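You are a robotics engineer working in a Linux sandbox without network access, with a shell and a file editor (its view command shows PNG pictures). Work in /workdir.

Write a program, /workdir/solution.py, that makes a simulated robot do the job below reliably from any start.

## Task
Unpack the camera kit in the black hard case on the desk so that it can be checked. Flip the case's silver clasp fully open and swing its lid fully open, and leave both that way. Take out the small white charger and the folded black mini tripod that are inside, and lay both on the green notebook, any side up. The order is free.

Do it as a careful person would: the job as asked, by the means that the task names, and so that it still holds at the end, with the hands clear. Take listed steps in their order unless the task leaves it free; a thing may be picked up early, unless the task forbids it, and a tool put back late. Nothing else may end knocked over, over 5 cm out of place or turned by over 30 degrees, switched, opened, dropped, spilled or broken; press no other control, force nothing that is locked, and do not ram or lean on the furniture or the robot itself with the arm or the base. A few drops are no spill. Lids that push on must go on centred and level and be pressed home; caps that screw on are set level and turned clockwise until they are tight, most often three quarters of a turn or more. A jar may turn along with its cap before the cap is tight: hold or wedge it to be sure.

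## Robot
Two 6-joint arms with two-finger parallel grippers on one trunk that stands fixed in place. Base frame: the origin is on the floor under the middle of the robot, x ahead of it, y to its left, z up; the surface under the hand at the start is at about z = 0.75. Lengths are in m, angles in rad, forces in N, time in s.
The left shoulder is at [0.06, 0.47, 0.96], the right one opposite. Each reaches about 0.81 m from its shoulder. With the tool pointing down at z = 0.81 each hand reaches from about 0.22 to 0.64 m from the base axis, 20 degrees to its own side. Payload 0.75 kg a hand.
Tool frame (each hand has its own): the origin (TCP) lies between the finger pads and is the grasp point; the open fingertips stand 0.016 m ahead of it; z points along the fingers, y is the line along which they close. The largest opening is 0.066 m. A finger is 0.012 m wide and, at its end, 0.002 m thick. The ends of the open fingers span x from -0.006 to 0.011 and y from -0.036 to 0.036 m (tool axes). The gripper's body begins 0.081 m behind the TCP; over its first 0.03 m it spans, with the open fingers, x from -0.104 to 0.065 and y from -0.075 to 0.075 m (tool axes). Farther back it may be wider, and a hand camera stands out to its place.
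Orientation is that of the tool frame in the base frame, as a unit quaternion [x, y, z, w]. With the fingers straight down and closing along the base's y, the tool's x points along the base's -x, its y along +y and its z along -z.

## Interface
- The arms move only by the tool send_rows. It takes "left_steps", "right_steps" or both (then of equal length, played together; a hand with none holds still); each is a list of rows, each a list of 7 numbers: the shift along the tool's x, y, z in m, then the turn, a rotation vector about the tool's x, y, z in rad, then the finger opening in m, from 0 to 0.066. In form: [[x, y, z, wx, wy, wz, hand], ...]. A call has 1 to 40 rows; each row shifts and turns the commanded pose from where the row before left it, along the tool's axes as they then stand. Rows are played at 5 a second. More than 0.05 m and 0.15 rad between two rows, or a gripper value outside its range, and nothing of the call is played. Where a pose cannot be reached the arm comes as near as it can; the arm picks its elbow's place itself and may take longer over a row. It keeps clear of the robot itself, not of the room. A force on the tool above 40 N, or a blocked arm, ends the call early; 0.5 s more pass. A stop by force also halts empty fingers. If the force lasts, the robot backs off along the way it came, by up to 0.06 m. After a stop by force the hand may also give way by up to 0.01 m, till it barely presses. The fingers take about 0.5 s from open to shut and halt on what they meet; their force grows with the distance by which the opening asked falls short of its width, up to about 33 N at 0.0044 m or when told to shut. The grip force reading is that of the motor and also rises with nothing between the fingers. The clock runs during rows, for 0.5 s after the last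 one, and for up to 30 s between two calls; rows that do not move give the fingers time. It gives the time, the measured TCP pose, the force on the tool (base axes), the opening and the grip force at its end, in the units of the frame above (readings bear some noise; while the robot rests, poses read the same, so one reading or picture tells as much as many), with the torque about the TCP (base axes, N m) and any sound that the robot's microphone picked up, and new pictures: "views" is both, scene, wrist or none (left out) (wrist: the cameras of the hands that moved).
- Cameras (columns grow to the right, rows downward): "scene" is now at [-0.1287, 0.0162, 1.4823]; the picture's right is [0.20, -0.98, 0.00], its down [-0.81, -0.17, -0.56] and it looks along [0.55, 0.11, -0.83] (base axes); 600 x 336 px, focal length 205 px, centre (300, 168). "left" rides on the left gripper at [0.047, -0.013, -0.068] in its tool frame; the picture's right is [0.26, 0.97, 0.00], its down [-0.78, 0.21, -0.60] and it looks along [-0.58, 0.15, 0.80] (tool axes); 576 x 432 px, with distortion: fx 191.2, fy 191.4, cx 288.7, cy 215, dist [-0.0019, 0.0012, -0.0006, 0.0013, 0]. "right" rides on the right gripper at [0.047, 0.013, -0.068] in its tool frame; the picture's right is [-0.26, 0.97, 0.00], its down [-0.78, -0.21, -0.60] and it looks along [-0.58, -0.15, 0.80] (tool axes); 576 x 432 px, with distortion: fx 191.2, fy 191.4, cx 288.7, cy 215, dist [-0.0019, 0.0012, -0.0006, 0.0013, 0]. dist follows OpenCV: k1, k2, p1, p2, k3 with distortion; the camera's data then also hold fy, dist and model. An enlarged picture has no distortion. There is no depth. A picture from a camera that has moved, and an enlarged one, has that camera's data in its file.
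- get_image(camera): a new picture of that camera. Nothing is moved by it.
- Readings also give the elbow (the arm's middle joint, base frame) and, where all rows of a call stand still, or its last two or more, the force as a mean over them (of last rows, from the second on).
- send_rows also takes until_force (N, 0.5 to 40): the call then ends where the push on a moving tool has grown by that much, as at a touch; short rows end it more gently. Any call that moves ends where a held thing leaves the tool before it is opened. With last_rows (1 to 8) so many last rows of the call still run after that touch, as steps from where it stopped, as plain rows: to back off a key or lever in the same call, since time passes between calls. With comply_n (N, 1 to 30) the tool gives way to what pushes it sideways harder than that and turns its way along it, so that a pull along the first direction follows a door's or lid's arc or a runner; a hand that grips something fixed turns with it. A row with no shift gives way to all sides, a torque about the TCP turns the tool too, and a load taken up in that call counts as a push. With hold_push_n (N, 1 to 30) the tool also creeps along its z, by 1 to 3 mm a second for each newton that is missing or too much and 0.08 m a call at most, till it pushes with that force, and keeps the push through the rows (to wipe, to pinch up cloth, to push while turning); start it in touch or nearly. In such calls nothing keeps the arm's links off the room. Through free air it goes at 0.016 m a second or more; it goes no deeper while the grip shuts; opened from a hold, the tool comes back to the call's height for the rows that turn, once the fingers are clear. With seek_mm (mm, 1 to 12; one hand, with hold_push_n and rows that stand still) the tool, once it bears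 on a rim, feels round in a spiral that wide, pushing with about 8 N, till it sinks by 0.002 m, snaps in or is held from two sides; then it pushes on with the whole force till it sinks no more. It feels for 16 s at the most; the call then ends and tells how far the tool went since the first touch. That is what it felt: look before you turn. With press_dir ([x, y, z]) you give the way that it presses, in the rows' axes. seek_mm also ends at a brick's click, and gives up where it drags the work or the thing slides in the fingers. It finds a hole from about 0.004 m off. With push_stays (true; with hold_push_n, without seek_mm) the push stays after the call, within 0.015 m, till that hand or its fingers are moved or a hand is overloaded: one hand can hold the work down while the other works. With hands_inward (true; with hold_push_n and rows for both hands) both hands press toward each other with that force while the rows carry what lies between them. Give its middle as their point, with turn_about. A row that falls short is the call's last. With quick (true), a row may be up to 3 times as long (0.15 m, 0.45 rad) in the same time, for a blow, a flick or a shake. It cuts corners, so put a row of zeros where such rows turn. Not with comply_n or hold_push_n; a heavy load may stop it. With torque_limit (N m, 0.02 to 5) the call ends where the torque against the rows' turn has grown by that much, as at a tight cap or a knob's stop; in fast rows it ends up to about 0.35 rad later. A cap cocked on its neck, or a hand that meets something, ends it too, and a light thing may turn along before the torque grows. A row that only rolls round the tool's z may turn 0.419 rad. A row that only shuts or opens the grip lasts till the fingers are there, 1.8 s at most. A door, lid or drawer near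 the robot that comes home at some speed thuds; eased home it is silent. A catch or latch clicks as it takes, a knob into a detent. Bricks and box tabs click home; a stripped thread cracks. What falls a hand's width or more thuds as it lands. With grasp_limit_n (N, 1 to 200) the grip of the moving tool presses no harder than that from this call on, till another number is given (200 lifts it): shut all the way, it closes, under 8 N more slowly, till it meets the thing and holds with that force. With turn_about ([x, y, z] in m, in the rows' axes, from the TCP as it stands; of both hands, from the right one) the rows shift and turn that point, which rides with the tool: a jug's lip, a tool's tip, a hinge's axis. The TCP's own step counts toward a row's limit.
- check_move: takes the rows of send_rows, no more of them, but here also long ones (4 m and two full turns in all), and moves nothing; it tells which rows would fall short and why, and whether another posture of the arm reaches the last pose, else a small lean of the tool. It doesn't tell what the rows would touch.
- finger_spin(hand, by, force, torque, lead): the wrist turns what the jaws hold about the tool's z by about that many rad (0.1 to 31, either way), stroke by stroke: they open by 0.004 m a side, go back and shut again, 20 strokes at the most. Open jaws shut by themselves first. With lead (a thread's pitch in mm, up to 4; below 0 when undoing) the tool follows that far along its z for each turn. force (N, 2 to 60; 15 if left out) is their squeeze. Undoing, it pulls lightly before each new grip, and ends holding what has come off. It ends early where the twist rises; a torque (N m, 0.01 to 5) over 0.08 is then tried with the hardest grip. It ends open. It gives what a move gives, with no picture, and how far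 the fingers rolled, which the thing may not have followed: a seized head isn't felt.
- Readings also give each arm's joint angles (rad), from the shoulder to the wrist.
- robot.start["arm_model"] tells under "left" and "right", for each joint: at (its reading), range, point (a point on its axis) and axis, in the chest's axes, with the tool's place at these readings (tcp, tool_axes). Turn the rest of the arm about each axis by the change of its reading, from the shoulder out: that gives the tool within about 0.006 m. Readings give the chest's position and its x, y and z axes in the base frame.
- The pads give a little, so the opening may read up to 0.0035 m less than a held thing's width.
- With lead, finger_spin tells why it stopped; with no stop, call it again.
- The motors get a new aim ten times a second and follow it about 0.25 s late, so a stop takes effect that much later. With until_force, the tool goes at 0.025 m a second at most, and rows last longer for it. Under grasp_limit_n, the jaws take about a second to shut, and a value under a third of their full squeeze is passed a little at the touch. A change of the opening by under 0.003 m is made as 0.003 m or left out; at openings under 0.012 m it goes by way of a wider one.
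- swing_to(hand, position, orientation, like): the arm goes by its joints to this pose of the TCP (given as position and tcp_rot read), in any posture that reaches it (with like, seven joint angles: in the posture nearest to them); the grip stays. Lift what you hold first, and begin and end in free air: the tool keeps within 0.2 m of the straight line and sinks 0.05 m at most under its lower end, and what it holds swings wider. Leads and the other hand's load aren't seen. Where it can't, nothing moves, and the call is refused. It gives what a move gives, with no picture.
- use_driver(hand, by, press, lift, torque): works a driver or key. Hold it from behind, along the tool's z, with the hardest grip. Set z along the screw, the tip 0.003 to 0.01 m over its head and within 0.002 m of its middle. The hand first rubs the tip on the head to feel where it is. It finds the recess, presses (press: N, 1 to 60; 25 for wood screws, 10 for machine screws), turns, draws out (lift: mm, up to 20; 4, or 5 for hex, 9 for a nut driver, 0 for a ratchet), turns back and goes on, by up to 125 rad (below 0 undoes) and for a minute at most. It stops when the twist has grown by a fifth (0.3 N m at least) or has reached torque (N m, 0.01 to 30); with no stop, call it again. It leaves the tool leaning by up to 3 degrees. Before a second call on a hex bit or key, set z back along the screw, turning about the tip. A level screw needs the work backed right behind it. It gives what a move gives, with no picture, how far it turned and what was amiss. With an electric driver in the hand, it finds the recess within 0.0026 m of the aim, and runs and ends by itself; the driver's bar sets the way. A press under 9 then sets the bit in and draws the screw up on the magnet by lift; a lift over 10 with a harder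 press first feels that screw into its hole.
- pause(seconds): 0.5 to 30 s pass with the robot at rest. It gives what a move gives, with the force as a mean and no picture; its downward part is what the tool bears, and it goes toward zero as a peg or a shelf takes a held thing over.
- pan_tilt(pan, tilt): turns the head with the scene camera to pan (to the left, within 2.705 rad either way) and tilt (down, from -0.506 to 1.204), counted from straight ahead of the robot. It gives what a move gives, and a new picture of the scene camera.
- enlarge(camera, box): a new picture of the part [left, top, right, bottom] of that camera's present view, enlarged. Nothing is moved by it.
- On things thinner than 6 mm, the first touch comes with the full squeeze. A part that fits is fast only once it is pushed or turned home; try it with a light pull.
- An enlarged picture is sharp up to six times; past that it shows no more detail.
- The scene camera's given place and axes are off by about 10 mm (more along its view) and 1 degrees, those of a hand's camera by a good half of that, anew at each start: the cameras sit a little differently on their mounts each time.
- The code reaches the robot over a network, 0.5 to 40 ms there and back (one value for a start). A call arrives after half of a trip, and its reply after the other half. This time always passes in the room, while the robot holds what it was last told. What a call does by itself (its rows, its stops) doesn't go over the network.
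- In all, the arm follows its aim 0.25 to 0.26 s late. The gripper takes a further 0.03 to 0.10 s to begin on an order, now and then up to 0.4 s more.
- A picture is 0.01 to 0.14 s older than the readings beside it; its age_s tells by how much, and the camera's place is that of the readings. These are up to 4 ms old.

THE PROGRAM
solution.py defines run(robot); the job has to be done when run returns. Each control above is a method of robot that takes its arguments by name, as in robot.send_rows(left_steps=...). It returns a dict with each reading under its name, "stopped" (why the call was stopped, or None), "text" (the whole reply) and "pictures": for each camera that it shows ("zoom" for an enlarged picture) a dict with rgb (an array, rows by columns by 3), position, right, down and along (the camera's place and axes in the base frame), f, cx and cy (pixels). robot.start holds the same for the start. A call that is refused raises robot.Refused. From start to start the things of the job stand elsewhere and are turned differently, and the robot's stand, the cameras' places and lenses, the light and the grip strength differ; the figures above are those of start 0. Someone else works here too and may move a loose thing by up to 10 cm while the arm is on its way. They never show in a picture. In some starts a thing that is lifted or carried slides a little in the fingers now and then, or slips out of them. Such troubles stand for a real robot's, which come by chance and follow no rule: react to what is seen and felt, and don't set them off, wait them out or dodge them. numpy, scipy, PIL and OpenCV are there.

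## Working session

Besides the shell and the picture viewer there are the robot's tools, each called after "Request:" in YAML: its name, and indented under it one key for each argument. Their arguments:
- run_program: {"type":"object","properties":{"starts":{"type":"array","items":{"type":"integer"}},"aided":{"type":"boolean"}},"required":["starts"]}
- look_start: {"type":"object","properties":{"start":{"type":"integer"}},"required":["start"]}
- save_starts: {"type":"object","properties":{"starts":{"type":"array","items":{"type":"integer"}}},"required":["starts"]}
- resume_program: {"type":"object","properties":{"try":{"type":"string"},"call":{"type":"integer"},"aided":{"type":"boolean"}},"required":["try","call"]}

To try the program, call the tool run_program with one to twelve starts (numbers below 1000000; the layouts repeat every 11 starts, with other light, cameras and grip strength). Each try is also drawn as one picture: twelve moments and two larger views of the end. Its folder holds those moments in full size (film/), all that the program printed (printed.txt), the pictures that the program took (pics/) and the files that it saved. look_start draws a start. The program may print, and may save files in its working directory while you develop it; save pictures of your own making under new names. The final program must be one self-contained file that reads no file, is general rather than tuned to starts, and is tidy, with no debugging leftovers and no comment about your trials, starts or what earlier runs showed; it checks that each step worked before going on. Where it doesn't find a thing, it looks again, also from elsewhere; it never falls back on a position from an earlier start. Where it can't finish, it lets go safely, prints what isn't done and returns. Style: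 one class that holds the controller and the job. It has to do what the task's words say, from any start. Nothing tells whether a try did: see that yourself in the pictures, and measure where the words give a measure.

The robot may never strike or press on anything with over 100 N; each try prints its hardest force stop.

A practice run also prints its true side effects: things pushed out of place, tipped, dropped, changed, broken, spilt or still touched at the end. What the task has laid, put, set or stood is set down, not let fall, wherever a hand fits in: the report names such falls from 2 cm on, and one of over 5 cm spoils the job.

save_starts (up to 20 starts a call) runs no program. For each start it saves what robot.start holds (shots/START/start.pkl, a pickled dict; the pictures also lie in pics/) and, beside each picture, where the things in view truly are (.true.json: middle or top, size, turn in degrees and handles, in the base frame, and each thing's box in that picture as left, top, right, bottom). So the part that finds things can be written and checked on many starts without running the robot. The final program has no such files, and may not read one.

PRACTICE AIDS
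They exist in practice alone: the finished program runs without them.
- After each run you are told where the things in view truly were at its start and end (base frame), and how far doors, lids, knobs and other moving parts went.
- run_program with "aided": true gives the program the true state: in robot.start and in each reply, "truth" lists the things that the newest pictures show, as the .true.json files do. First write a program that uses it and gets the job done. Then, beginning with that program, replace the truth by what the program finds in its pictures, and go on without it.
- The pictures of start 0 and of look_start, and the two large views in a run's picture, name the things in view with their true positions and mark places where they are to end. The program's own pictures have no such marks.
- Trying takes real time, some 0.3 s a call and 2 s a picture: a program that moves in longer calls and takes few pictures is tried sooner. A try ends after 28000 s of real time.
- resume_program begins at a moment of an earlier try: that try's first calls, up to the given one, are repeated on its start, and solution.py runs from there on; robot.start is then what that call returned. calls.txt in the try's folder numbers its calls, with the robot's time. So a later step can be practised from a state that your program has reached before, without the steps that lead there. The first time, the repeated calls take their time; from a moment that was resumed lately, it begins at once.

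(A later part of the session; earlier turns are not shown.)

```bash
cd /workdir; ls; ls runs; wc -l src/*.py; cat runs/016_start0/log.txt | head -150
```

```text
pics
runs
shots
solution.py
src
start0
tools
viz
002_start0
003_start6
004_start0
005_start0
006_start0
007_start0
008_start0
009_start6
010_start0
010_start1
010_start3
010_start5
011_start1
012_start1
013_start1
013_start2
014_start0
014_start10
014_start2
014_start3
014_start4
014_start5
014_start6
014_start7
014_start8
014_start9
015_start3
015_start5
016_start0
 1003 src/core.py
  127 src/dev.py
 1130 total
  v001 calibrate x [-0.1 -3.  -5.7] sd [0.2 0.2 0.7] share 0.87
  v002 calibrate x [5.4 4.3 7.2] sd [0.3 0.2 0.6] share 0.80
  v003 track_case x [-4.2  3.  -5.1 -9.6 10.8] sd [ 0.6  0.4 10.5  2.7 99.4] share 0.87
  v004 track_case x [ 1.5  0.2 -5.8 -6.5  0.1] sd [ 0.3  0.2  5.1  1.7 25. ] share 0.62
  v005 notice find_notebook notebook  [ 329.4 -309.5    1.9    0. ] m1.00 0.71
inspect ['clasp', 'lid', 'charger', 'tripod'] case [367.4  98.2  -0.6   0. ] lid 0.0 clasp 0 {}
## inspect t 4.6 [('e clasp', 0.0, [0.36, -0.003, 0.826], None, None), ('ase lid', -0.0, [0.36, 0.099, 0.849], None, None), ('otebook', None, [0.327, -0.307, 0.756], -88.0, 0)]
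   move sight right err [0.4 0.4 2.3] F [-2.2, -1.9, -6.2] open 0.0659 q [1.6 0.8 0.6] 
  v006 register x [  3.9  -1.   -1.   10.8  14.  -52. ] sd [0.8 1.4 1.9 9.3 7.4 2.9] share 0.91
    right shift [ 3.9 -1.  -1. ] twist [ 0.6  0.8 -3. ]
   move sight right err [-0.4  0.2  0.5] F [-12.8, -10.6, -1.1] open 0.0659 q [1.5 0.9 0.5] 
  v007 register x [ 0.7 -0.3  0.2 -2.3  3.6  2.9] sd [0.7 0.8 1.2 5.8 7.6 5.3] share 0.77
    right shift [ 4.6 -1.3 -0.9] twist [ 0.5  1.  -2.8]
   move open_clasp right err [-0.2  0.3  0.8] F [-9.7, -12.9, 2.3] open 0.0 q [1.5 0.8 0.5] 
   stroke open_clasp right err [0.1 1.5 1.7] F [9.9, 12.1, -3.5] open 0.0 q [1.6 0.7 0.4] 
   stroke open_clasp right err [ 0.3  1.2 -1.9] F [1.0, 1.7, -9.4] open 0.0 q [1.6 0.8 0.5] 
   move sight right err [-0.   0.7 -0.1] F [8.3, 10.5, -5.0] open 0.0659 q [1.6 0.9 0.5] 
  v008 register x [ 0.2 -2.1 -0.3  0.7  5.8 -2.8] sd [1.  1.1 1.3 6.3 5.9 3.7] share 0.92
    right shift [ 4.8 -3.4 -1.2] twist [ 0.5  1.3 -3. ]
   move sight right err [-0.2 -0.8  0.9] F [-10.9, -11.3, 1.2] open 0.0659 q [1.5 0.8 0.5] 
  v009 register x [-0.9 -0.4  0.8 -0.5 -1.6  0.8] sd [0.7 0.9 1.  5.3 6.5 4.9] share 0.82
    right shift [ 3.9 -3.8 -0.4] twist [ 0.5  1.2 -2.9]
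   move press_clasp right err [-0.5  0.8  1.3] F [2.0, -0.5, -4.1] open 0.0 q [1.5 0.8 0.5] 
   stroke press_clasp right err [0.8 2.  7.7] F [3.0, 1.7, 9.5] open 0.0 q [1.6 0.6 0.4] 
   stroke leave_clasp right err [1.4 2.8 2. ] F [10.7, 13.3, -5.3] open 0.0 q [1.6 0.8 0.5] 
   stroke park right err [2.6 2.6 6.5] F [0.4, 2.1, -7.0] open 0.0 q [1.7 1.3 0.5] 
  v010 track_case x [ -0.9   2.3  16.4 -10.7  10.5] sd [ 0.5  0.5 10.1  3.  99.4] share 0.77
  v011 track_case x [  0.4  -1.1  -7.7 -17.9  -0.2] sd [ 0.3  0.4  4.9  2.2 25. ] share 0.57
  v012 notice find_notebook notebook  [ 329.5 -309.4    1.9    0. ] m1.00 0.71
inspect ['lid', 'charger', 'tripod'] case [366.9  99.4  -0.1   0. ] lid 0.0 clasp 98 {}
## inspect t 46.1 [('e clasp', 100.0, [0.362, -0.01, 0.808], None, None), ('ase lid', -0.0, [0.361, 0.101, 0.849], None, None), ('otebook', None, [0.327, -0.307, 0.756], -88.0, 0)]
   move sight left err [-0.5  0.2 -1. ] F [9.7, -10.6, 0.0] open 0.0659 q [1.2 1.5 0.9] 
  v013 register x [ 10.5   6.   -1.9  55.9 -22.8 -58. ] sd [ 1.6  3.3  0.5 20.6 13.   4.1] share 0.97
    left shift [10.5  6.  -1.9] twist [ 3.2 -1.3 -3.3]
   move sight left err [ 0.1 -0.7  1. ] F [12.5, -17.0, -0.4] open 0.0659 q [1.4 1.3 1. ] 
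  v014 register x [  1.5  -2.   -1.2  19.9   9.2 -12.7] sd [ 0.8  1.5  0.5 11.7  7.   4. ] share 0.93
    left shift [12.   4.  -3.1] twist [ 4.3 -0.8 -4.1]
   stroke park left err [-1.2 -3.3  5.3] F [-1.5, 0.3, -9.2] open 0.0659 q [1.5 1.7 0.8] 
   move sight right err [-0.7  0.  -0.5] F [-10.1, -9.1, 2.8] open 0.0659 q [ 1.8  0.8 -0.5] 
  v015 register x [-1.   1.4 -1.7 -4.5 17.9 21.1] sd [ 0.8  1.   1.2  7.1 11.2  4. ] share 0.81
    right shift [ 2.9 -2.4 -2.1] twist [ 0.2  2.3 -1.7]
   move sight right err [-1.3 -1.2 -2.2] F [-9.6, -7.7, 4.4] open 0.0659 q [ 1.8  0.7 -0.7] 
  v016 register x [-0.4 -0.8  0.8 -3.9 -0.5 -1.1] sd [0.4 0.6 0.9 5.1 6.2 3.6] share 0.78
    right shift [ 2.5 -3.1 -1.4] twist [-0.   2.2 -1.8]
   move lift_lid right err [ 0.8 -0.3  1.4] F [-8.6, -10.5, 4.6] open 0.0659 q [ 1.8  0.7 -0.6] 
   stroke lift_lid right err [1.6 0.  1.3] F [-9.5, -11.1, 5.1] open 0.0659 q [ 1.7  0.7 -0.6] 
   stroke lift_lid right err [ 4.4  1.  -3.3] F [-0.4, 0.1, -8.8] open 0.0659 q [ 1.5  0.7 -0.1] 
  v017 track_case x [  -0.3    1.5   -0.1   -7.6 3481.2] sd [  0.8   0.7  12.5   4.  772.1] share 0.89
  v018 track_case x [  -0.1    0.2    2.6   -8.  -171.8] sd [  0.5   0.5   8.    2.8 461.2] share 0.78
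   move open_lid left err [ 0.8  1.1 -0.8] F [-1.3, 18.5, 2.5] open 0.0659 q [1.4 1.8 1.2] 
   stroke open_lid left err [ 2.  -0.4 -1.8] F [1.0, -18.7, -6.5] open 0.0659 q [1.5 1.6 1.2] 
   stroke open_lid left err [ 0.9 -1.6  0.5] F [2.0, -17.5, -4.4] open 0.0659 q [1.7 1.5 1.5] 
   stroke open_lid right err [4.9 3.  2.4] F [11.9, 10.5, -4.0] open 0.0659 q [ 1.8  0.8 -0.2] 
   stroke open_lid left err [ 0.7 -1.7  3.7] F [3.6, -16.1, -0.9] open 0.0659 q [1.9 1.3 1.6] 
   move sight right err [0.4 1.1 0.7] F [11.2, 11.0, -1.4] open 0.0659 q [1.6 0.8 0.6] 
  v019 register x [ -1.7   2.    3.    1.8 -32.2 -21.4] sd [1.5 1.3 1.6 8.4 5.9 5.2] share 0.83
    right shift [ 0.8 -1.1  1.6] twist [ 0.1  0.4 -3. ]
   move sight right err [-0.6  0.1  0.3] F [-13.1, -11.3, 0.6] open 0.0659 q [1.5 0.9 0.5] 
  v020 register x [ 0.6 -0.7 -0.8  0.5 -0.4 -1. ] sd [1.  1.  1.2 7.6 7.5 5.3] share 0.75
    right shift [ 1.4 -1.8  0.9] twist [ 0.2  0.4 -3.1]
   move press_clasp right err [-1.  -0.3 -0.7] F [-9.8, -12.7, 2.0] open 0.0 q [1.5 0.8 0.5] 
   stroke press_clasp right err [0.6 2.2 8.7] F [0.1, -0.8, 12.6] open 0.0 q [1.6 0.7 0.4] 
   stroke open_lid left err [ 1.8 -1.   7.8] F [10.3, -6.1, 1.3] open 0.0659 q [2.4 0.6 0.3] 
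   stroke open_lid left err [-0.1 -0.1  5.3] F [0.6, -2.6, -10.0] open 0.0659 q [2.3 1.  0.5] 
   stroke leave_clasp right err [-0.4  1.4 -1.6] F [11.7, 13.5, -6.0] open 0.0 q [1.6 0.8 0.4] 
   stroke park right err [ 0.6 -0.   3.2] F [1.1, 2.1, -8.9] open 0.0 q [1.7 1.3 0.5] 
  v021 track_case x [   1.     1.5    8.3   -9.  -959.1] sd [  0.6   0.8   7.1   3.1 643.2] share 0.89
  v022 track_case x [   0.2    0.    -1.5  -10.4 -186.2] sd [  0.4   0.4   4.6   1.9 392.7] share 0.81
  v023 notice find_notebook notebook  [ 329.4 -309.5    1.9    0. ] m1.00 0.71
inspect ['charger', 'tripod'] case [367.7 102.6   0.4   0. ] lid 113.9 clasp 96 {}
## inspect t 128.0 [('e clasp', 100.0, [0.363, -0.009, 0.808], None, None), ('ase lid', 115.0, [0.36, 0.258, 0.909], None, None), ('charger', None, [0.337, 0.103, 0.766], -89.0, 0), ('otebook', None, [0.327, -0.307, 0.756], -88.0, 0), (' tripod', None, [0.396, 0.049, 0.766], -90.0, 20)]
   move hunt left err [0.3 0.9 1. ] F [3.6, -2.3, -2.7] open 0.0659 q [1.3 1.4 0.9] 
  v024 register x [-1.7  0.9  0.2  3.  -8.9 12.4] sd [0.7 1.2 0.6 6.9 4.8 2.5] share 0.79
    left shift [10.3  4.9 -2.9] twist [ 4.5 -1.2 -3.4]
  v025 notice hunt charger inside [342.9 111.8  90.3   4. ] m1.00 1.00 0.49
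  grasp left {'quarter': 3.0, 'lean': 0.0, 'pitch': 8.0, 'slide': 0.0, 'bite': 0.002, 'opening': 0.066} clear 0.0136
   move pick left err [ 0.7 -0.4 -1.3] F [14.4, -16.6, 1.5] open 0.0659 q [1.3 1.5 0.8] 
  v026 register x [-1.  -0.4 -0.   0.9  1.8 -8.2] sd [0.6 1.4 0.6 8.3 4.8 2.8] share 0.82
    left shift [ 9.3  4.5 -2.9] twist [ 4.6 -1.2 -3.8]
  v027 notice pick charger inside [343.  111.5  90.3   4. ] m1.00 1.00 0.48
  v028 notice pick tripod inside [399.1  84.3  88.6   4. ] m0.69 0.73
  grasp left {'quarter': 3.0, 'lean': 0.0, 'pitch': 8.0, 'slide': 0.0, 'bite': 0.002, 'opening': 0.066} clear 0.0136
   move pick left err [-1.9  0.2  1.1] F [-6.9, 5.5, -5.9] open 0.0659 q [1.4 1.3 0.8] 
  v029 register x [-0.1  0.9  0.5 -2.6  1.4 -9.3] sd [0.3 0.9 0.3 7.3 4.5 2. ] share 0.93
    left shift [ 9.2  5.4 -2.4] twist [ 4.4 -1.1 -4.4]
  v030 notice pick charger inside [343.2 111.3  90.2   4. ] m1.00 1.00 0.48
  v031 notice pick tripod inside [398.5  84.8  90.    4. ] m0.61 0.68 0.34
  grasp left {'quarter': 3.0, 'lean': 0.0, 'pitch': 8.0, 'slide': 0.0, 'bite': 0.002, 'opening': 0.066} clear 0.0137
   move pick left err [ 0.1 -0.2  1.4] F [3.6, -2.8, 5.2] open 0.0659 q [1.6 1.  0.8] 
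   stroke pick left err [-0.1 -0.3  1.9] F [3.0, -2.7, 4.9] open 0.0659 q [1.6 1.  0.8] 
  picked 0.0418 33.0
   stroke unpack left err [-1.1  0.4 -2.3] F [-1.9, 2.0, -9.4] open 0.0418 q [1.5 1.1 0.8] 
   move unpack left err [ 0.3 -0.5 -0.1] F [5.8, -6.1, -4.2] open 0.0418 q [1.5 1.3 0.9] 
  rest left [280. -50.  75.   0.] book -0.209 desk 0.037 spare 0.029 0.120
   move unpack left err [ 1.1  0.9 -1.2] F [-14.9, 31.8, -5.0] open 0.0418 q [0.7 1.6 0.9] 
  v033 notice check_notebook notebook  False m0.23
   move set_down left err [ 0.4  0.5 -1.7] F [-0.1, 0.6, 4.8] open 0.0418 q [0.8 1.4 0.9] 
   stroke set_down left err [ 1.  -0.4  9.4] F [3.5, -6.7, 15.7] open 0.0418 q [0.8 1.3 0.9] 
   stroke set_down left err [ 0.8  0.5 -2.2] F [-16.0, 30.8, -4.7] open 0.0559 q [0.5 1.7 0.9] 
   stroke park left err [ 5.3 -3.7  3.7] F [10.8, -16.4, 6.8] open 0.0559 q [1.2 1.8 0.8] 
  v034 track_case x [  -0.1   -0.1    0.3   -9.1 -858.4] sd [  0.6   0.8   7.5   3.2 665.7] share 0.91
  v035 track_case x [   0.1    0.1   -0.2  -10.9 -339. ] sd [  0.4   0.4   4.5   1.9 390. ] share 0.79
  v036 notice find_notebook notebook  [ 329.5 -309.4    1.9    0. ] m1.00 0.70
  v037 notice inspect charger  [282.1 -45.7 255.7   0. ] m1.00 0.52 1.00
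inspect ['charger', 'tripod'] case [367.6 102.6   0.4   0. ] lid 113.8 clasp 96 {'charger': -0.213}
## inspect t 169.7 [('e clasp', 100.0, [0.363, -0.009, 0.808], None, None), ('ase lid', 115.0, [0.36, 0.258, 0.909], None, None), ('charger', None, [0.275, -0.053, 0.762], -102.0, 0), ('otebook', None, [0.327, -0.307, 0.756], -88.0, 0), (' tripod', None, [0.396, 0.049, 0.766], -90.0, 20)]
  grasp right {'quarter': 2.0, 'lean': 0.0, 'pitch': -8.0, 'slide': 0.0, 'bite': 0.008, 'opening': 0.066} clear 0.0150
   move pick right err [-0.4 -1.   0.6] F [0.9, 1.4, -5.7] open 0.0655 q [ 1.6  1.1 -0.3] 
  v038 register x [ 2.9 -1.   0.8 -3.   4.5  1.2] sd [ 4.3  2.7  3.2 12.  11.7 13.2] share 0.82
    right shift [ 4.3 -2.8  1.7] twist [-0.   0.6 -3. ]
  v039 notice pick charger  [282.1 -45.2  68.2   0. ] m1.00 0.59 0.55 0.13 0.15
  v040 notice pick tripod inside False m0.46 0.38
  grasp right {'quarter': 0.0, 'lean': 0.0, 'pitch': -8.0, 'slide': 0.0, 'bite': 0.008, 'opening': 0.066} clear 0.0220
   move pick right err [-0.8 -1.  -1.2] F [-0.2, -3.6, 5.5] open 0.0655 q [ 1.6  1.  -0.2] 
  v041 register x [0.2 2.  0.1 3.1 0.8 0.4] sd [ 3.1  1.5  2.4 10.9  9.6 11.1] share 0.86
    right shift [ 4.5 -0.7  1.8] twist [ 0.1  0.7 -3. ]
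  v042 notice pick charger  [283.2 -42.7  68.5   0. ] m1.00 0.46 0.40 0.09 0.06 0.18 0.16
  v043 notice pick tripod inside False m0.56 0.41 0.52
  grasp right {'quarter': 0.0, 'lean': 0.0, 'pitch': -8.0, 'slide': 0.0, 'bite': 0.008, 'opening': 0.066} clear 0.0190
   move pick right err [ 0.6 -0.1  0.2] F [4.5, 6.8, -3.7] open 0.0655 q [ 1.6  0.8 -0.2] 
   stroke pick right err [-0.5 -0.1 -0.3] F [-5.1, -12.2, 5.6] open 0.0655 q [ 1.6  0.7 -0.2] 
  picked 0.037 32.7
   stroke unpack right err [-1.1  1.6 -2.9] F [7.2, 13.9, -9.3] open 0.037 q [ 1.6  0.8 -0.2] 
   move unpack right err [-0.8  0.5  1. ] F [3.8, 6.2, -6.3] open 0.037 q [ 1.5  1.  -0.2] 
  rest right [ 370. -290.   90.   13.] book 0.038 desk 0.000 spare -0.227 0.240
   move unpack right err [0.5 0.1 3.1] F [7.1, 4.5, 2.2] open 0.037 q [ 2.   0.9 -1.2] 
  v045 notice check_notebook notebook  [ 330.9 -309.6    2.4    0. ] m0.54 0.73
   move set_down right err [-2.  -0.5 -0.5] F [-1.5, 0.7, -10.6] open 0.037 q [ 2.1  0.7 -1.3] 
   stroke set_down right err [0.4 0.3 3.5] F [-4.8, -3.2, 14.3] open 0.0366 q [ 2.1  0.6 -1.3] 
   stroke set_down right err [1.  1.4 1. ] F [-0.2, 2.0, -9.4] open 0.0503 q [ 2.1  0.9 -1.3] 
   stroke park right err [2.4 1.2 3.8] F [-0.2, 1.2, -8.9] open 0.0503 q [ 1.8  1.6 -1.3] 
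  v046 track_case x [   -0.2     0.     -1.4   -10.  -1118.7] sd [  0.6   0.7   7.4   3.1 644.2] share 0.89
  v047 track_case x [  0.3  -0.    1.7 -10.5 -29.9] sd [  0.4   0.4   4.6   1.9 389.9] share 0.79
  v048 notice find_notebook notebook  [ 329.2 -309.5    1.9    0. ] m1.00 0.71
  v049 notice inspect charger  [ 369.1 -296.1   91.7   13. ] m1.00 0.45 0.67
inspect ['tripod'] case [367.7 102.6   0.4   0. ] lid 113.9 clasp 98 {'charger': 0.044}
## inspect t 218.8 [('e clasp', 100.0, [0.363, -0.009, 0.808], None, None), ('ase lid', 115.0, [0.36, 0.258, 0.909], None, None), ('charger', None, [0.367, -0.301, 0.775], -82.0, 0), ('otebook', None, [0.327, -0.307, 0.756], -88.0, 0), (' tripod', None, [0.396, 0.049, 0.766], -90.0, 20)]
   move hunt left err [-0.6 -0.3  4.3] F [-2.7, 4.6, -2.6] open 0.0659 q [1.2 1.4 0.9] 
  v050 register x [ 0.8 -1.  -0.5  4.7 -7.1 17.2] sd [0.7 1.5 0.6 8.4 5.1 2.7] share 0.78
    left shift [10.   4.4 -2.9] twist [ 4.7 -1.5 -3.4]
  v051 notice hunt tripod inside [398.6  85.3  89.    4. ] m0.78 0.73
  grasp left {'quarter': 0.0, 'lean': 18.0, 'pitch': 0.0, 'slide': 0.0, 'bite': 0.0036, 'opening': 0.032} clear -0.0006
   move pick left err [ 0.1 -0.4  0.8] F [7.3, -14.2, -0.8] open 0.0659 q [1.6 1.1 2.8] 
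  v052 register x [ 3.1 -2.7  1.9 14.9 -4.1  0.1] sd [0.6 0.6 0.7 4.3 4.8 3. ] share 0.86
    left shift [13.1  1.7 -1. ] twist [ 5.5 -1.7 -3.4]
  v053 notice pick tripod inside [398.4  83.2  89.2   4. ] m0.79 0.74
  grasp left {'quarter': 0.0, 'lean': 18.0, 'pitch': 0.0, 'slide': 0.0, 'bite': 0.0036, 'opening': 0.032} clear -0.0006
   move pick left err [-1.   0.7  1.4] F [1.2, -2.7, 6.2] open 0.0659 q [1.6 0.9 2.8] 
  v054 register x [-0.3  1.   0.5 -2.2  6.2 -6.9] sd [0.3 0.3 0.4 3.5 4.6 2.3] share 0.82
    left shift [12.8  2.8 -0.5] twist [ 5.4 -1.3 -3.8]
```

```bash
cd /workdir; sed -n 1,420p src/core.py
```

```text
"""Open the camera case and lay its charger and tripod on the green notebook.

The head camera finds the things and checks every step. Before a hand touches anything, its own
camera fits a model of the case to correct the hand's pose. The right hand opens the clasp and
lifts the lid, the left one swings the lid open. An item that no one hand can take from the case
to the notebook is set down on a bare part of the desk, where the other hand picks it up.
"""
from itertools import product

import cv2
import numpy as np
from scipy.ndimage import distance_transform_edt, map_coordinates
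from scipy.spatial.transform import Rotation

HANDS = ("left", "right")
ITEMS = ("charger", "tripod")
X, Y, Z = np.eye(3)
DESK = 0.75

# The arms: level reach with the tool down, sag at rest, and each joint's reading minus its
# command after a move down and after a move up its range.
REACH = 0.595
SAG = 0.008
JOINT_LAG = np.array([[2, 26, 0, 6, 0, 3, 0], [-2, -8, 0, -4, 0, -2, 0]]) / 1000
PARK = {"left": np.array([0.27, 0.42, 1.10]), "right": np.array([0.27, -0.42, 1.10])}
CARRY = 0.11

# The gripper, in tool axes. TAPER lists a finger's distance from its tip, half width and thickness.
WIDE = 0.066
TIP = np.array([0.0026, 0.0, 0.016])
TAPER = np.array([(0, 5, 2), (12, 8, 7), (24, 12, 13), (35, 15, 18), (47, 19, 22), (58, 23, 25), (69, 28, 27),
                  (80, 30, 28)]) / 1000

# The case, in its own axes: origin under its middle, y from the clasp to the hinge.
HALF = np.array([0.0572, 0.0946])
CORNER, WALL = 0.019, 0.003
FLOOR, RIM, TOP = 0.004, 0.079, 0.1055
HINGE = np.array([0.0, 0.096, RIM])
PIVOT = np.array([0.0, -0.100, 0.063])
LID_OPEN, CLASP_OPEN = 115, 100

# Half length, half width and height of the loose things; their own x runs along them.
SIZE = {"notebook": np.array([0.105, 0.0775, 0.013]),
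        "charger": np.array([0.021, 0.018, 0.024]),
        "tripod": np.array([0.058, 0.012, 0.025])}


def turn(vector):
    return Rotation.from_rotvec(vector).as_matrix()


def spin(axis, degrees):
    return turn(axis * np.radians(degrees))


def rotvec(matrix):
    return Rotation.from_matrix(matrix).as_rotvec()


def frame(along, closing):
    """Tool axes for fingers that point along one direction and close along another."""
    return np.column_stack([np.cross(closing, along), closing, along])


def put(points, spot):
    """From the axes of a spot (x, y, yaw, height over the desk) to the base frame."""
    return np.asarray(points) @ turn(Z * spot[2]).T + [spot[0], spot[1], DESK + spot[3]]


def local(points, spot):
    """From the base frame to the axes of a spot."""
    return (np.asarray(points) - [spot[0], spot[1], DESK + spot[3]]) @ turn(Z * spot[2])


def outside(points, half, corner=0.0):
    """Level distance of points from a rectangle with round corners; below zero within it."""
    beyond = np.abs(points[..., :2]) - half[:2] + corner
    return np.linalg.norm(np.maximum(beyond, 0), axis=-1) + np.minimum(beyond.max(-1), 0) - corner


DOWN = frame(-Z, Y)


class Unpacker:
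    """Controller of both arms and the job of unpacking the case."""

    def __init__(self, robot):
        self.robot = robot
        self.state = robot.start
        self.chest = np.array(robot.start["chest position"])
        self.arm = {hand: {key: np.array(value, float) for key, value in robot.start["arm_model"][hand].items()}
                    for hand in HANDS}
        self.goal = {hand: self.joints(hand) for hand in HANDS}
        self.aim = {hand: self.reading(hand) for hand in HANDS}
        self.trim = {hand: np.zeros(3) for hand in HANDS}
        self.way = {hand: np.full(7, 0.5) for hand in HANDS}
        self.grip = {hand: WIDE for hand in HANDS}
        self.parked = set()
        self.mount, self.shift, self.twist, self.doubt, self.sighted = {}, {}, {}, {}, {}
        for hand in HANDS:
            self.forget(hand)
        self.scene = None
        self.case, self.lid, self.clasp = None, 0, 0
        self.spot, self.in_sight, self.laid = {}, set(), set()
        self.held = None
        self.undone = ["clasp", "lid", *ITEMS]

    # ------------------------------------------------------------------- arms

    def joints(self, hand):
        return np.array(self.state[hand + "_joint angles"])

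    def reading(self, hand):
        return np.array(self.state[hand + "_position"]), Rotation.from_quat(self.state[hand + "_tcp_rot"]).as_matrix()

    def pose(self, hand):
        """Where the tool really is: its reading, corrected by what its camera saw."""
        place, axes = self.reading(hand)
        return place + self.shift[hand], self.twist[hand] @ axes

    def forget(self, hand):
        """Drop the correction of a hand's pose."""
        self.shift[hand], self.twist[hand] = np.zeros(3), np.eye(3)
        self.doubt[hand] = np.diag([0.014, 0.014, 0.008] + [0.045] * 3) ** 2
        self.sighted[hand] = self.reading(hand)

    def spare(self, hand, spots):
        """How much of its reach a hand has left at these spots."""
        shoulder = self.chest + self.arm[hand]["point"][0] + self.shift[hand]
        return REACH - np.linalg.norm(spots[..., :2] - shoulder[:2], axis=-1)

    def forward(self, hand, joints):
        """Tool place, tool axes and Jacobian at these joint angles."""
        arm = self.arm[hand]
        axes, origin, points, lines = np.eye(3), self.chest, [], []
        for point, axis, step in zip(arm["point"], arm["axis"], turn(arm["axis"] * (joints - arm["at"])[:, None])):
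            points.append(axes @ point + origin)
            lines.append(axes @ axis)
            origin = origin + axes @ (point - step @ point)
            axes = axes @ step
        place = axes @ arm["tcp"] + origin
        jacobian = np.vstack([np.cross(lines, place - np.array(points)).T, np.transpose(lines)])
        return place, Rotation.from_matrix(axes @ arm["tool_axes"].T).as_matrix(), jacobian

    def inverse(self, hand, place, axes, joints):
        """Joint angles near the given ones that read as this pose, or None."""
        low, high = self.arm[hand]["range"].T
        weight = np.array([1, 1, 1, 0.2, 0.2, 0.2])
        for _ in range(25):
            now, now_axes, jacobian = self.forward(hand, joints)
            miss = np.r_[place - now, rotvec(axes @ now_axes.T)] * weight
            if np.abs(miss).max() < 5e-5:
                return joints
            jacobian = jacobian * weight[:, None]
            step = jacobian.T @ np.linalg.solve(jacobian @ jacobian.T + 1e-5 * np.eye(6), miss)
            joints = np.clip(joints + step * min(1, 0.5 / np.abs(step).max()), low + 0.06 * (high > low),
                             high - 0.03 * (high > low))
        return None

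    def plan(self, hand, poses, step=0.035):
        """Joint angles along straight lines through real tool poses, or None if out of reach."""
        joints, path = self.goal[hand], []
        place, axes, _ = self.forward(hand, joints)
        for to_place, to_axes in poses:
            to_place, to_axes = to_place - self.shift[hand], self.twist[hand].T @ to_axes
            swing = rotvec(to_axes @ axes.T)
            count = int(max(np.linalg.norm(to_place - place), np.linalg.norm(swing) / 3.5) / step) + 1
            for part in np.arange(1, count + 1) / count:
                joints = self.inverse(hand, place + part * (to_place - place), turn(part * swing) @ axes, joints)
                if joints is None:
                    return None
                path.append(joints)
            place, axes = to_place, to_axes
        return path

    def reaches(self, hand, poses):
        return self.plan(hand, poses, step=0.1) is not None

    def drive(self, hand, path, rest=2):
        """Play a joint path, leading each joint by its friction."""
        rows = []
        for joints in path:
            way = self.way[hand] = np.clip(self.way[hand] + (joints - self.goal[hand]) / 0.002, 0, 1)
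            self.goal[hand] = joints
            place, axes, _ = self.forward(hand, joints - (1 - way) * JOINT_LAG[0] - way * JOINT_LAG[1])
            place = place + self.trim[hand]
            last, last_axes = self.aim[hand]
            swing = rotvec(last_axes.T @ axes)
            count = int(max(np.linalg.norm(place - last) / 0.048, np.linalg.norm(swing) / 0.145)) + 1
            for part in np.arange(count) / count:
                step = (last_axes @ turn(part * swing)).T @ (place - last) / count
                rows.append([*step.tolist(), *(swing / count).tolist(), self.grip[hand]])
            self.aim[hand] = place, axes
            self.parked.discard(hand)
        rows += [[0.0] * 6 + [self.grip[hand]]] * rest
        for first in range(0, len(rows), 40):
            self.state = self.robot.send_rows(**{hand + "_steps": rows[first:first + 40]}, views="none")
            if self.state["stopped"]:
                self.goal[hand], self.aim[hand] = self.joints(hand), self.reading(hand)
                raise RuntimeError(f"the {hand} hand was stopped: {self.state['stopped']}")

    def stroke(self, hand, poses, step=0.008):
        """Go through real tool poses, so many metres a row, whatever the hand meets."""
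        path = self.plan(hand, poses, step)
        if path is None:
            raise RuntimeError(f"a pose is out of the {hand} arm's reach")
        self.drive(hand, path)

    def move(self, hand, poses, step=0.035):
        """Go through real tool poses in free air and settle onto the last one."""
        if hand in self.parked and self.reaches(hand, [self.detour(hand, *poses[0]), *poses]):
            poses = [self.detour(hand, *poses[0]), *poses]
        self.stroke(hand, poses, step)
        goal = self.goal[hand]
        for _ in range(2):
            miss = poses[-1][0] - self.pose(hand)[0]
            if np.linalg.norm(miss) < 0.002:
                break
            self.trim[hand] = np.clip(self.trim[hand] + 0.8 * miss, -0.03, 0.03)
            self.goal[hand] = np.where(np.abs(self.joints(hand) - goal) > 0.004, self.joints(hand), goal)
            self.drive(hand, [goal], rest=3)

    def set_grip(self, hand, opening):
        if opening != self.grip[hand]:
            self.grip[hand] = float(opening)
            self.drive(hand, [], rest=4)

    @staticmethod
    def detour(hand, place, axes):
        """A pose high over the open lid, between a pose at work and the hand's parking place."""
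        return np.r_[0.6 * place[:2] + 0.4 * PARK[hand][:2], 1.08], axes

    def park(self, hand):
        """Lift the hand and swing it aside, out of the head camera's view of the desk."""
        if hand in self.parked:
            return
        place, axes = self.pose(hand)
        if place[2] < 1.03:
            for pose in (self.detour(hand, place, axes), self.detour(hand, place, DOWN), (place + 0.08 * Z, axes)):
                if self.reaches(hand, [pose]):
                    self.stroke(hand, [pose], step=0.035)
                    break
        joints = self.inverse(hand, PARK[hand], DOWN, self.arm[hand]["at"])
        self.state = self.robot.swing_to(hand=hand, position=PARK[hand].tolist(), like=joints.tolist(),
                                         orientation=Rotation.from_matrix(DOWN).as_quat().tolist())
        self.goal[hand], self.aim[hand] = self.joints(hand), (PARK[hand], DOWN)
        self.trim[hand] = SAG * Z
        self.set_grip(hand, WIDE)
        self.parked.add(hand)

    # ----------------------------------------------------------------- shapes

    @staticmethod
    def slab(half, corner, levels):
        """Points around a box with round corners; levels are pairs of height and inset."""
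        arc = np.linspace(0, np.pi / 2, 6)
        quarter = np.column_stack([np.cos(arc), np.sin(arc)])
        return np.array([(sx * x, sy * y, z) for z, inset in levels for sx in (1, -1) for sy in (1, -1)
                         for x, y in half - corner + (corner - inset) * quarter])

    @staticmethod
    def fingers(opening, length):
        """Corner points of the last stretch of both fingers, in tool axes."""
        tip = np.array([(x, y, 16) for x in (-2.2, 7.4) for y in (0, 1.7)]) / 1000
        root = np.array([(x, y, -19) for x in (-14.6, 14.4) for y in (3.4, 17.6)]) / 1000
        finger = np.vstack([tip, tip + (root - tip) * length / 0.035]) + Y * opening / 2
        return [finger, finger * [1, -1, 1]]

    @staticmethod
    def skin(opening):
        """Points on the outside of the fingers and on the front of the gripper's body, in tool axes."""
        flanks = [(x * width, side * (opening / 2 + thickness), TIP[2] - back)
                  for back, width, thickness in TAPER for x in (-1, 0, 1) for side in (-1, 1)]
        rail = [(x, y, -0.077) for x in (-0.02, 0.02) for y in np.linspace(-0.075, 0.075, 9)]
        mounts = [(x, y, -0.081) for x in (-0.104, -0.06, 0.065) for y in (-0.025, 0.025)]
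        return np.array(flanks + rail + mounts)

    def gripper(self, hand):
        """Fingers and body of a hand as convex point sets in the base frame."""
        place, axes = self.pose(hand)
        body = np.array([(x, y, z) for x in (-0.08, 0.06) for y in (-0.07, 0.07) for z in (-0.075, -0.2)])
        return [part @ axes.T + place for part in self.fingers(self.state[hand + "_opening"], 0.08) + [body]]

    def at_case(self, tip, axes):
        """The tool pose that puts the fingertips at a point and attitude given in the case's axes."""
        axes = turn(Z * self.case[2]) @ axes
        return put(tip, self.case) - axes @ TIP, axes

    def case_parts(self, lid):
        """Body, lid and clasp as convex point sets in the base frame, with the lid at this angle."""
        arc = [(1 - np.sin(a), 1 - np.cos(a)) for a in np.linspace(0, np.pi / 2, 4)]
        body = self.slab(HALF, CORNER, [(0.025 * up, 0.0075 * inward) for up, inward in arc] + [(RIM, 0)])
        cover = self.slab(HALF, CORNER, [(TOP - 0.0065 * down, 0.0065 * inward) for down, inward in arc] + [(RIM, 0)])
        clasp = np.array([(x, y, z) for x in (-0.013, 0.013)
                          for y, z in ((-0.004, -0.002), (0.002, -0.002), (0.004, 0.027), (-0.009, 0.027))])
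        return [put(part, self.case) for part in
                (body, (cover - HINGE) @ spin(X, -lid).T + HINGE, clasp @ spin(X, self.clasp).T + PIVOT)]

    def thing_parts(self, name):
        """A loose thing as convex point sets in its own axes."""
        half, height = SIZE[name][:2], SIZE[name][2]
        if name == "notebook":
            return [self.slab(half, 0.003, [(0, 0), (height, 0)])]
        if name == "charger":
            return [self.slab(half, 0.006, [(0, 0.003), (0.004, 0), (height - 0.004, 0), (height, 0.003)])]
        legs, hub = [(-11, 11), (57, 11)], [(-35, 7), (-30, 12.5), (-11, 12.5)]
        ball = [(-58, 4), (-51, 8.5), (-43, 5), (-35, 3)]
        around = np.linspace(0, 2 * np.pi, 12, endpoint=False)
        return [np.array([(x, radius * np.cos(a), 13 + radius * np.sin(a)) for x, radius in rod for a in around]) / 1000
                for rod in (legs, hub, ball)]

    @staticmethod
    def footprint(name, spots):
        """Points around an item's foot at each of these spots."""
        along, across = (np.array(list(product((-1, -0.5, 0, 0.5, 1), (-1, 1)))) * SIZE[name][:2]).T
        x, y, yaw = (spots[..., index, None] for index in range(3))
        return np.stack(np.broadcast_arrays(x + along * np.cos(yaw) - across * np.sin(yaw),
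                                            y + along * np.sin(yaw) + across * np.cos(yaw), DESK), -1)

    def in_case(self, spot):
        return outside(local([*spot[:2], DESK], self.case), HALF) < 0

    def room_on_notebook(self, name, spots):
        return -outside(local(self.footprint(name, spots), self.spot["notebook"]), SIZE["notebook"]).max(-1)

    def level_at(self, spot):
        """The height over the desk of what an item at this spot lies on."""
        if self.in_case(spot):
            return FLOOR
        within = -outside(local([*spot[:2], DESK], self.spot["notebook"]), SIZE["notebook"])
        return SIZE["notebook"][2] * np.clip(0.5 + within / 0.04, 0, 1)

    def clearance(self, points, name, inside):
        """The least distance of points, in the open case or out of it, from the case and the other item."""
        own = local(points, self.case)
        wall = outside(own, HALF, CORNER)
        lid = (own - HINGE) @ spin(X, -LID_OPEN) + HINGE
        gaps = [np.maximum(-wall - WALL if inside else wall, own[..., 2] - RIM),
                np.maximum(outside(lid, HALF), np.abs(lid[..., 2] - (TOP + RIM) / 2) - (TOP - RIM) / 2),
                np.maximum(outside(own - PIVOT + 0.013 * Y, np.array([0.015, 0.016])), own[..., 2] - PIVOT[2])]
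        for other in set(ITEMS) & set(self.spot) - {name}:
            near = local(points, self.spot[other])
            gaps.append(np.maximum(outside(near, SIZE[other]), near[..., 2] - SIZE[other][2]))
        return np.min(gaps, axis=(0, -1))

    # --------------------------------------------------------------- pictures

    @staticmethod
    def project(picture, points):
        offset = np.asarray(points) - picture["position"]
        depth = np.maximum(offset @ picture["along"], 0.004)
        x, y = offset @ picture["right"] / depth, offset @ picture["down"] / depth
        k1, k2, p1, p2 = picture.get("dist", np.zeros(4))[:4]
        u, v = np.clip(x, -1.6, 1.6), np.clip(y, -1.6, 1.6)
        r2 = u * u + v * v
        gain = 1 + k1 * r2 + k2 * r2 * r2
        x, y = x * gain + 2 * p1 * u * v + p2 * (r2 + 2 * u * u), y * gain + 2 * p2 * u * v + p1 * (r2 + 2 * v * v)
        return np.stack([picture["cx"] + picture["f"] * x,
                         picture["cy"] + picture.get("fy", picture["f"]) * y], -1) - 0.5

    @staticmethod
    def sample(image, pixels):
        return map_coordinates(image, [pixels[..., 1], pixels[..., 0]], order=1, mode="nearest")

    @staticmethod
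    def evidence(picture, name):
        """An image that is low on the named thing and rises by about 0.1 or more across its outline."""
        rgb = cv2.GaussianBlur(picture["rgb"].astype(np.float32), (0, 0), 0.8)
        red, green, blue = np.moveaxis(rgb, 2, 0)
        light = rgb.mean(2)
        level = np.percentile(light, 70) + 1
        if name == "case":
            return (np.abs(red - green) + 0.3 * np.maximum(0, light - 1.5 * level)) / level
        if name == "clasp":
            return np.abs(red - green) / level
        if name == "notebook":
            return 0.7 * np.clip((red - green) / (light + 10), -0.15, 0.1)
        if name == "charger":
            return -0.25 * np.minimum(green, blue) / level
        if name == "tripod":
            return 0.3 * np.log(light + 0.1 * level)
        return np.log(12 + rgb.max(2) + np.abs(red - green)) / 3

    def free_pixels(self, picture, blockers):
        """Mask of the picture without its border and without what the given convex things cover."""
        free = np.zeros(picture["rgb"].shape[:2], np.uint8)
        free[1:-1, 1:-1] = 1
        for points in blockers:
            cv2.fillConvexPoly(free, cv2.convexHull(self.project(picture, points).astype(np.int32)), 0)
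        return cv2.erode(free, np.ones((9, 9), np.uint8))

    def hand_view(self, hand):
        """A new picture of a hand's camera, placed by the corrected pose of the hand."""
        picture = dict(self.robot.get_image(camera=hand)["pictures"][hand])
        place, axes = self.pose(hand)
        picture.update({key: axes @ vector for key, vector in self.mount[hand].items()})
        picture["position"] = picture["position"] + place
        fingers = self.fingers(self.state[hand + "_opening"], 0.06)
        picture["free"] = self.free_pixels(picture, [finger @ axes.T + place for finger in fingers])
        return picture

    def head_view(self, point, span):
        """An enlarged picture of the head camera, span metres high around a point."""
        height, width = self.scene["rgb"].shape[:2]
        half = np.array([width / height, 1]) * self.scene["f"] * span / 2
        half /= np.linalg.norm(point - self.scene["position"])
        middle = np.clip(self.project(self.scene, point), half, [width, height] - half)
        reply = self.robot.enlarge(camera="scene", box=np.r_[middle - half, middle + half].tolist())
        picture = dict(reply["pictures"]["zoom"])
        picture["free"] = self.free_pixels(picture, [part for hand in HANDS for part in self.gripper(hand)])
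        return picture

    def top_view(self, picture, image, xs, ys, z):
        """An image of this picture laid onto a level plane: rows run along xs, columns along ys."""
        grid = np.stack(np.broadcast_arrays(xs[:, None], ys[None], z), -1)
        pixels = self.project(picture, grid).astype(np.float32)
        return cv2.remap(image.astype(np.float32), pixels[..., 0], pixels[..., 1], cv2.INTER_LINEAR)

    def outline(self, picture, parts, only=None):
        """Points on the joint outline of convex parts, with the outward direction in the picture."""
```

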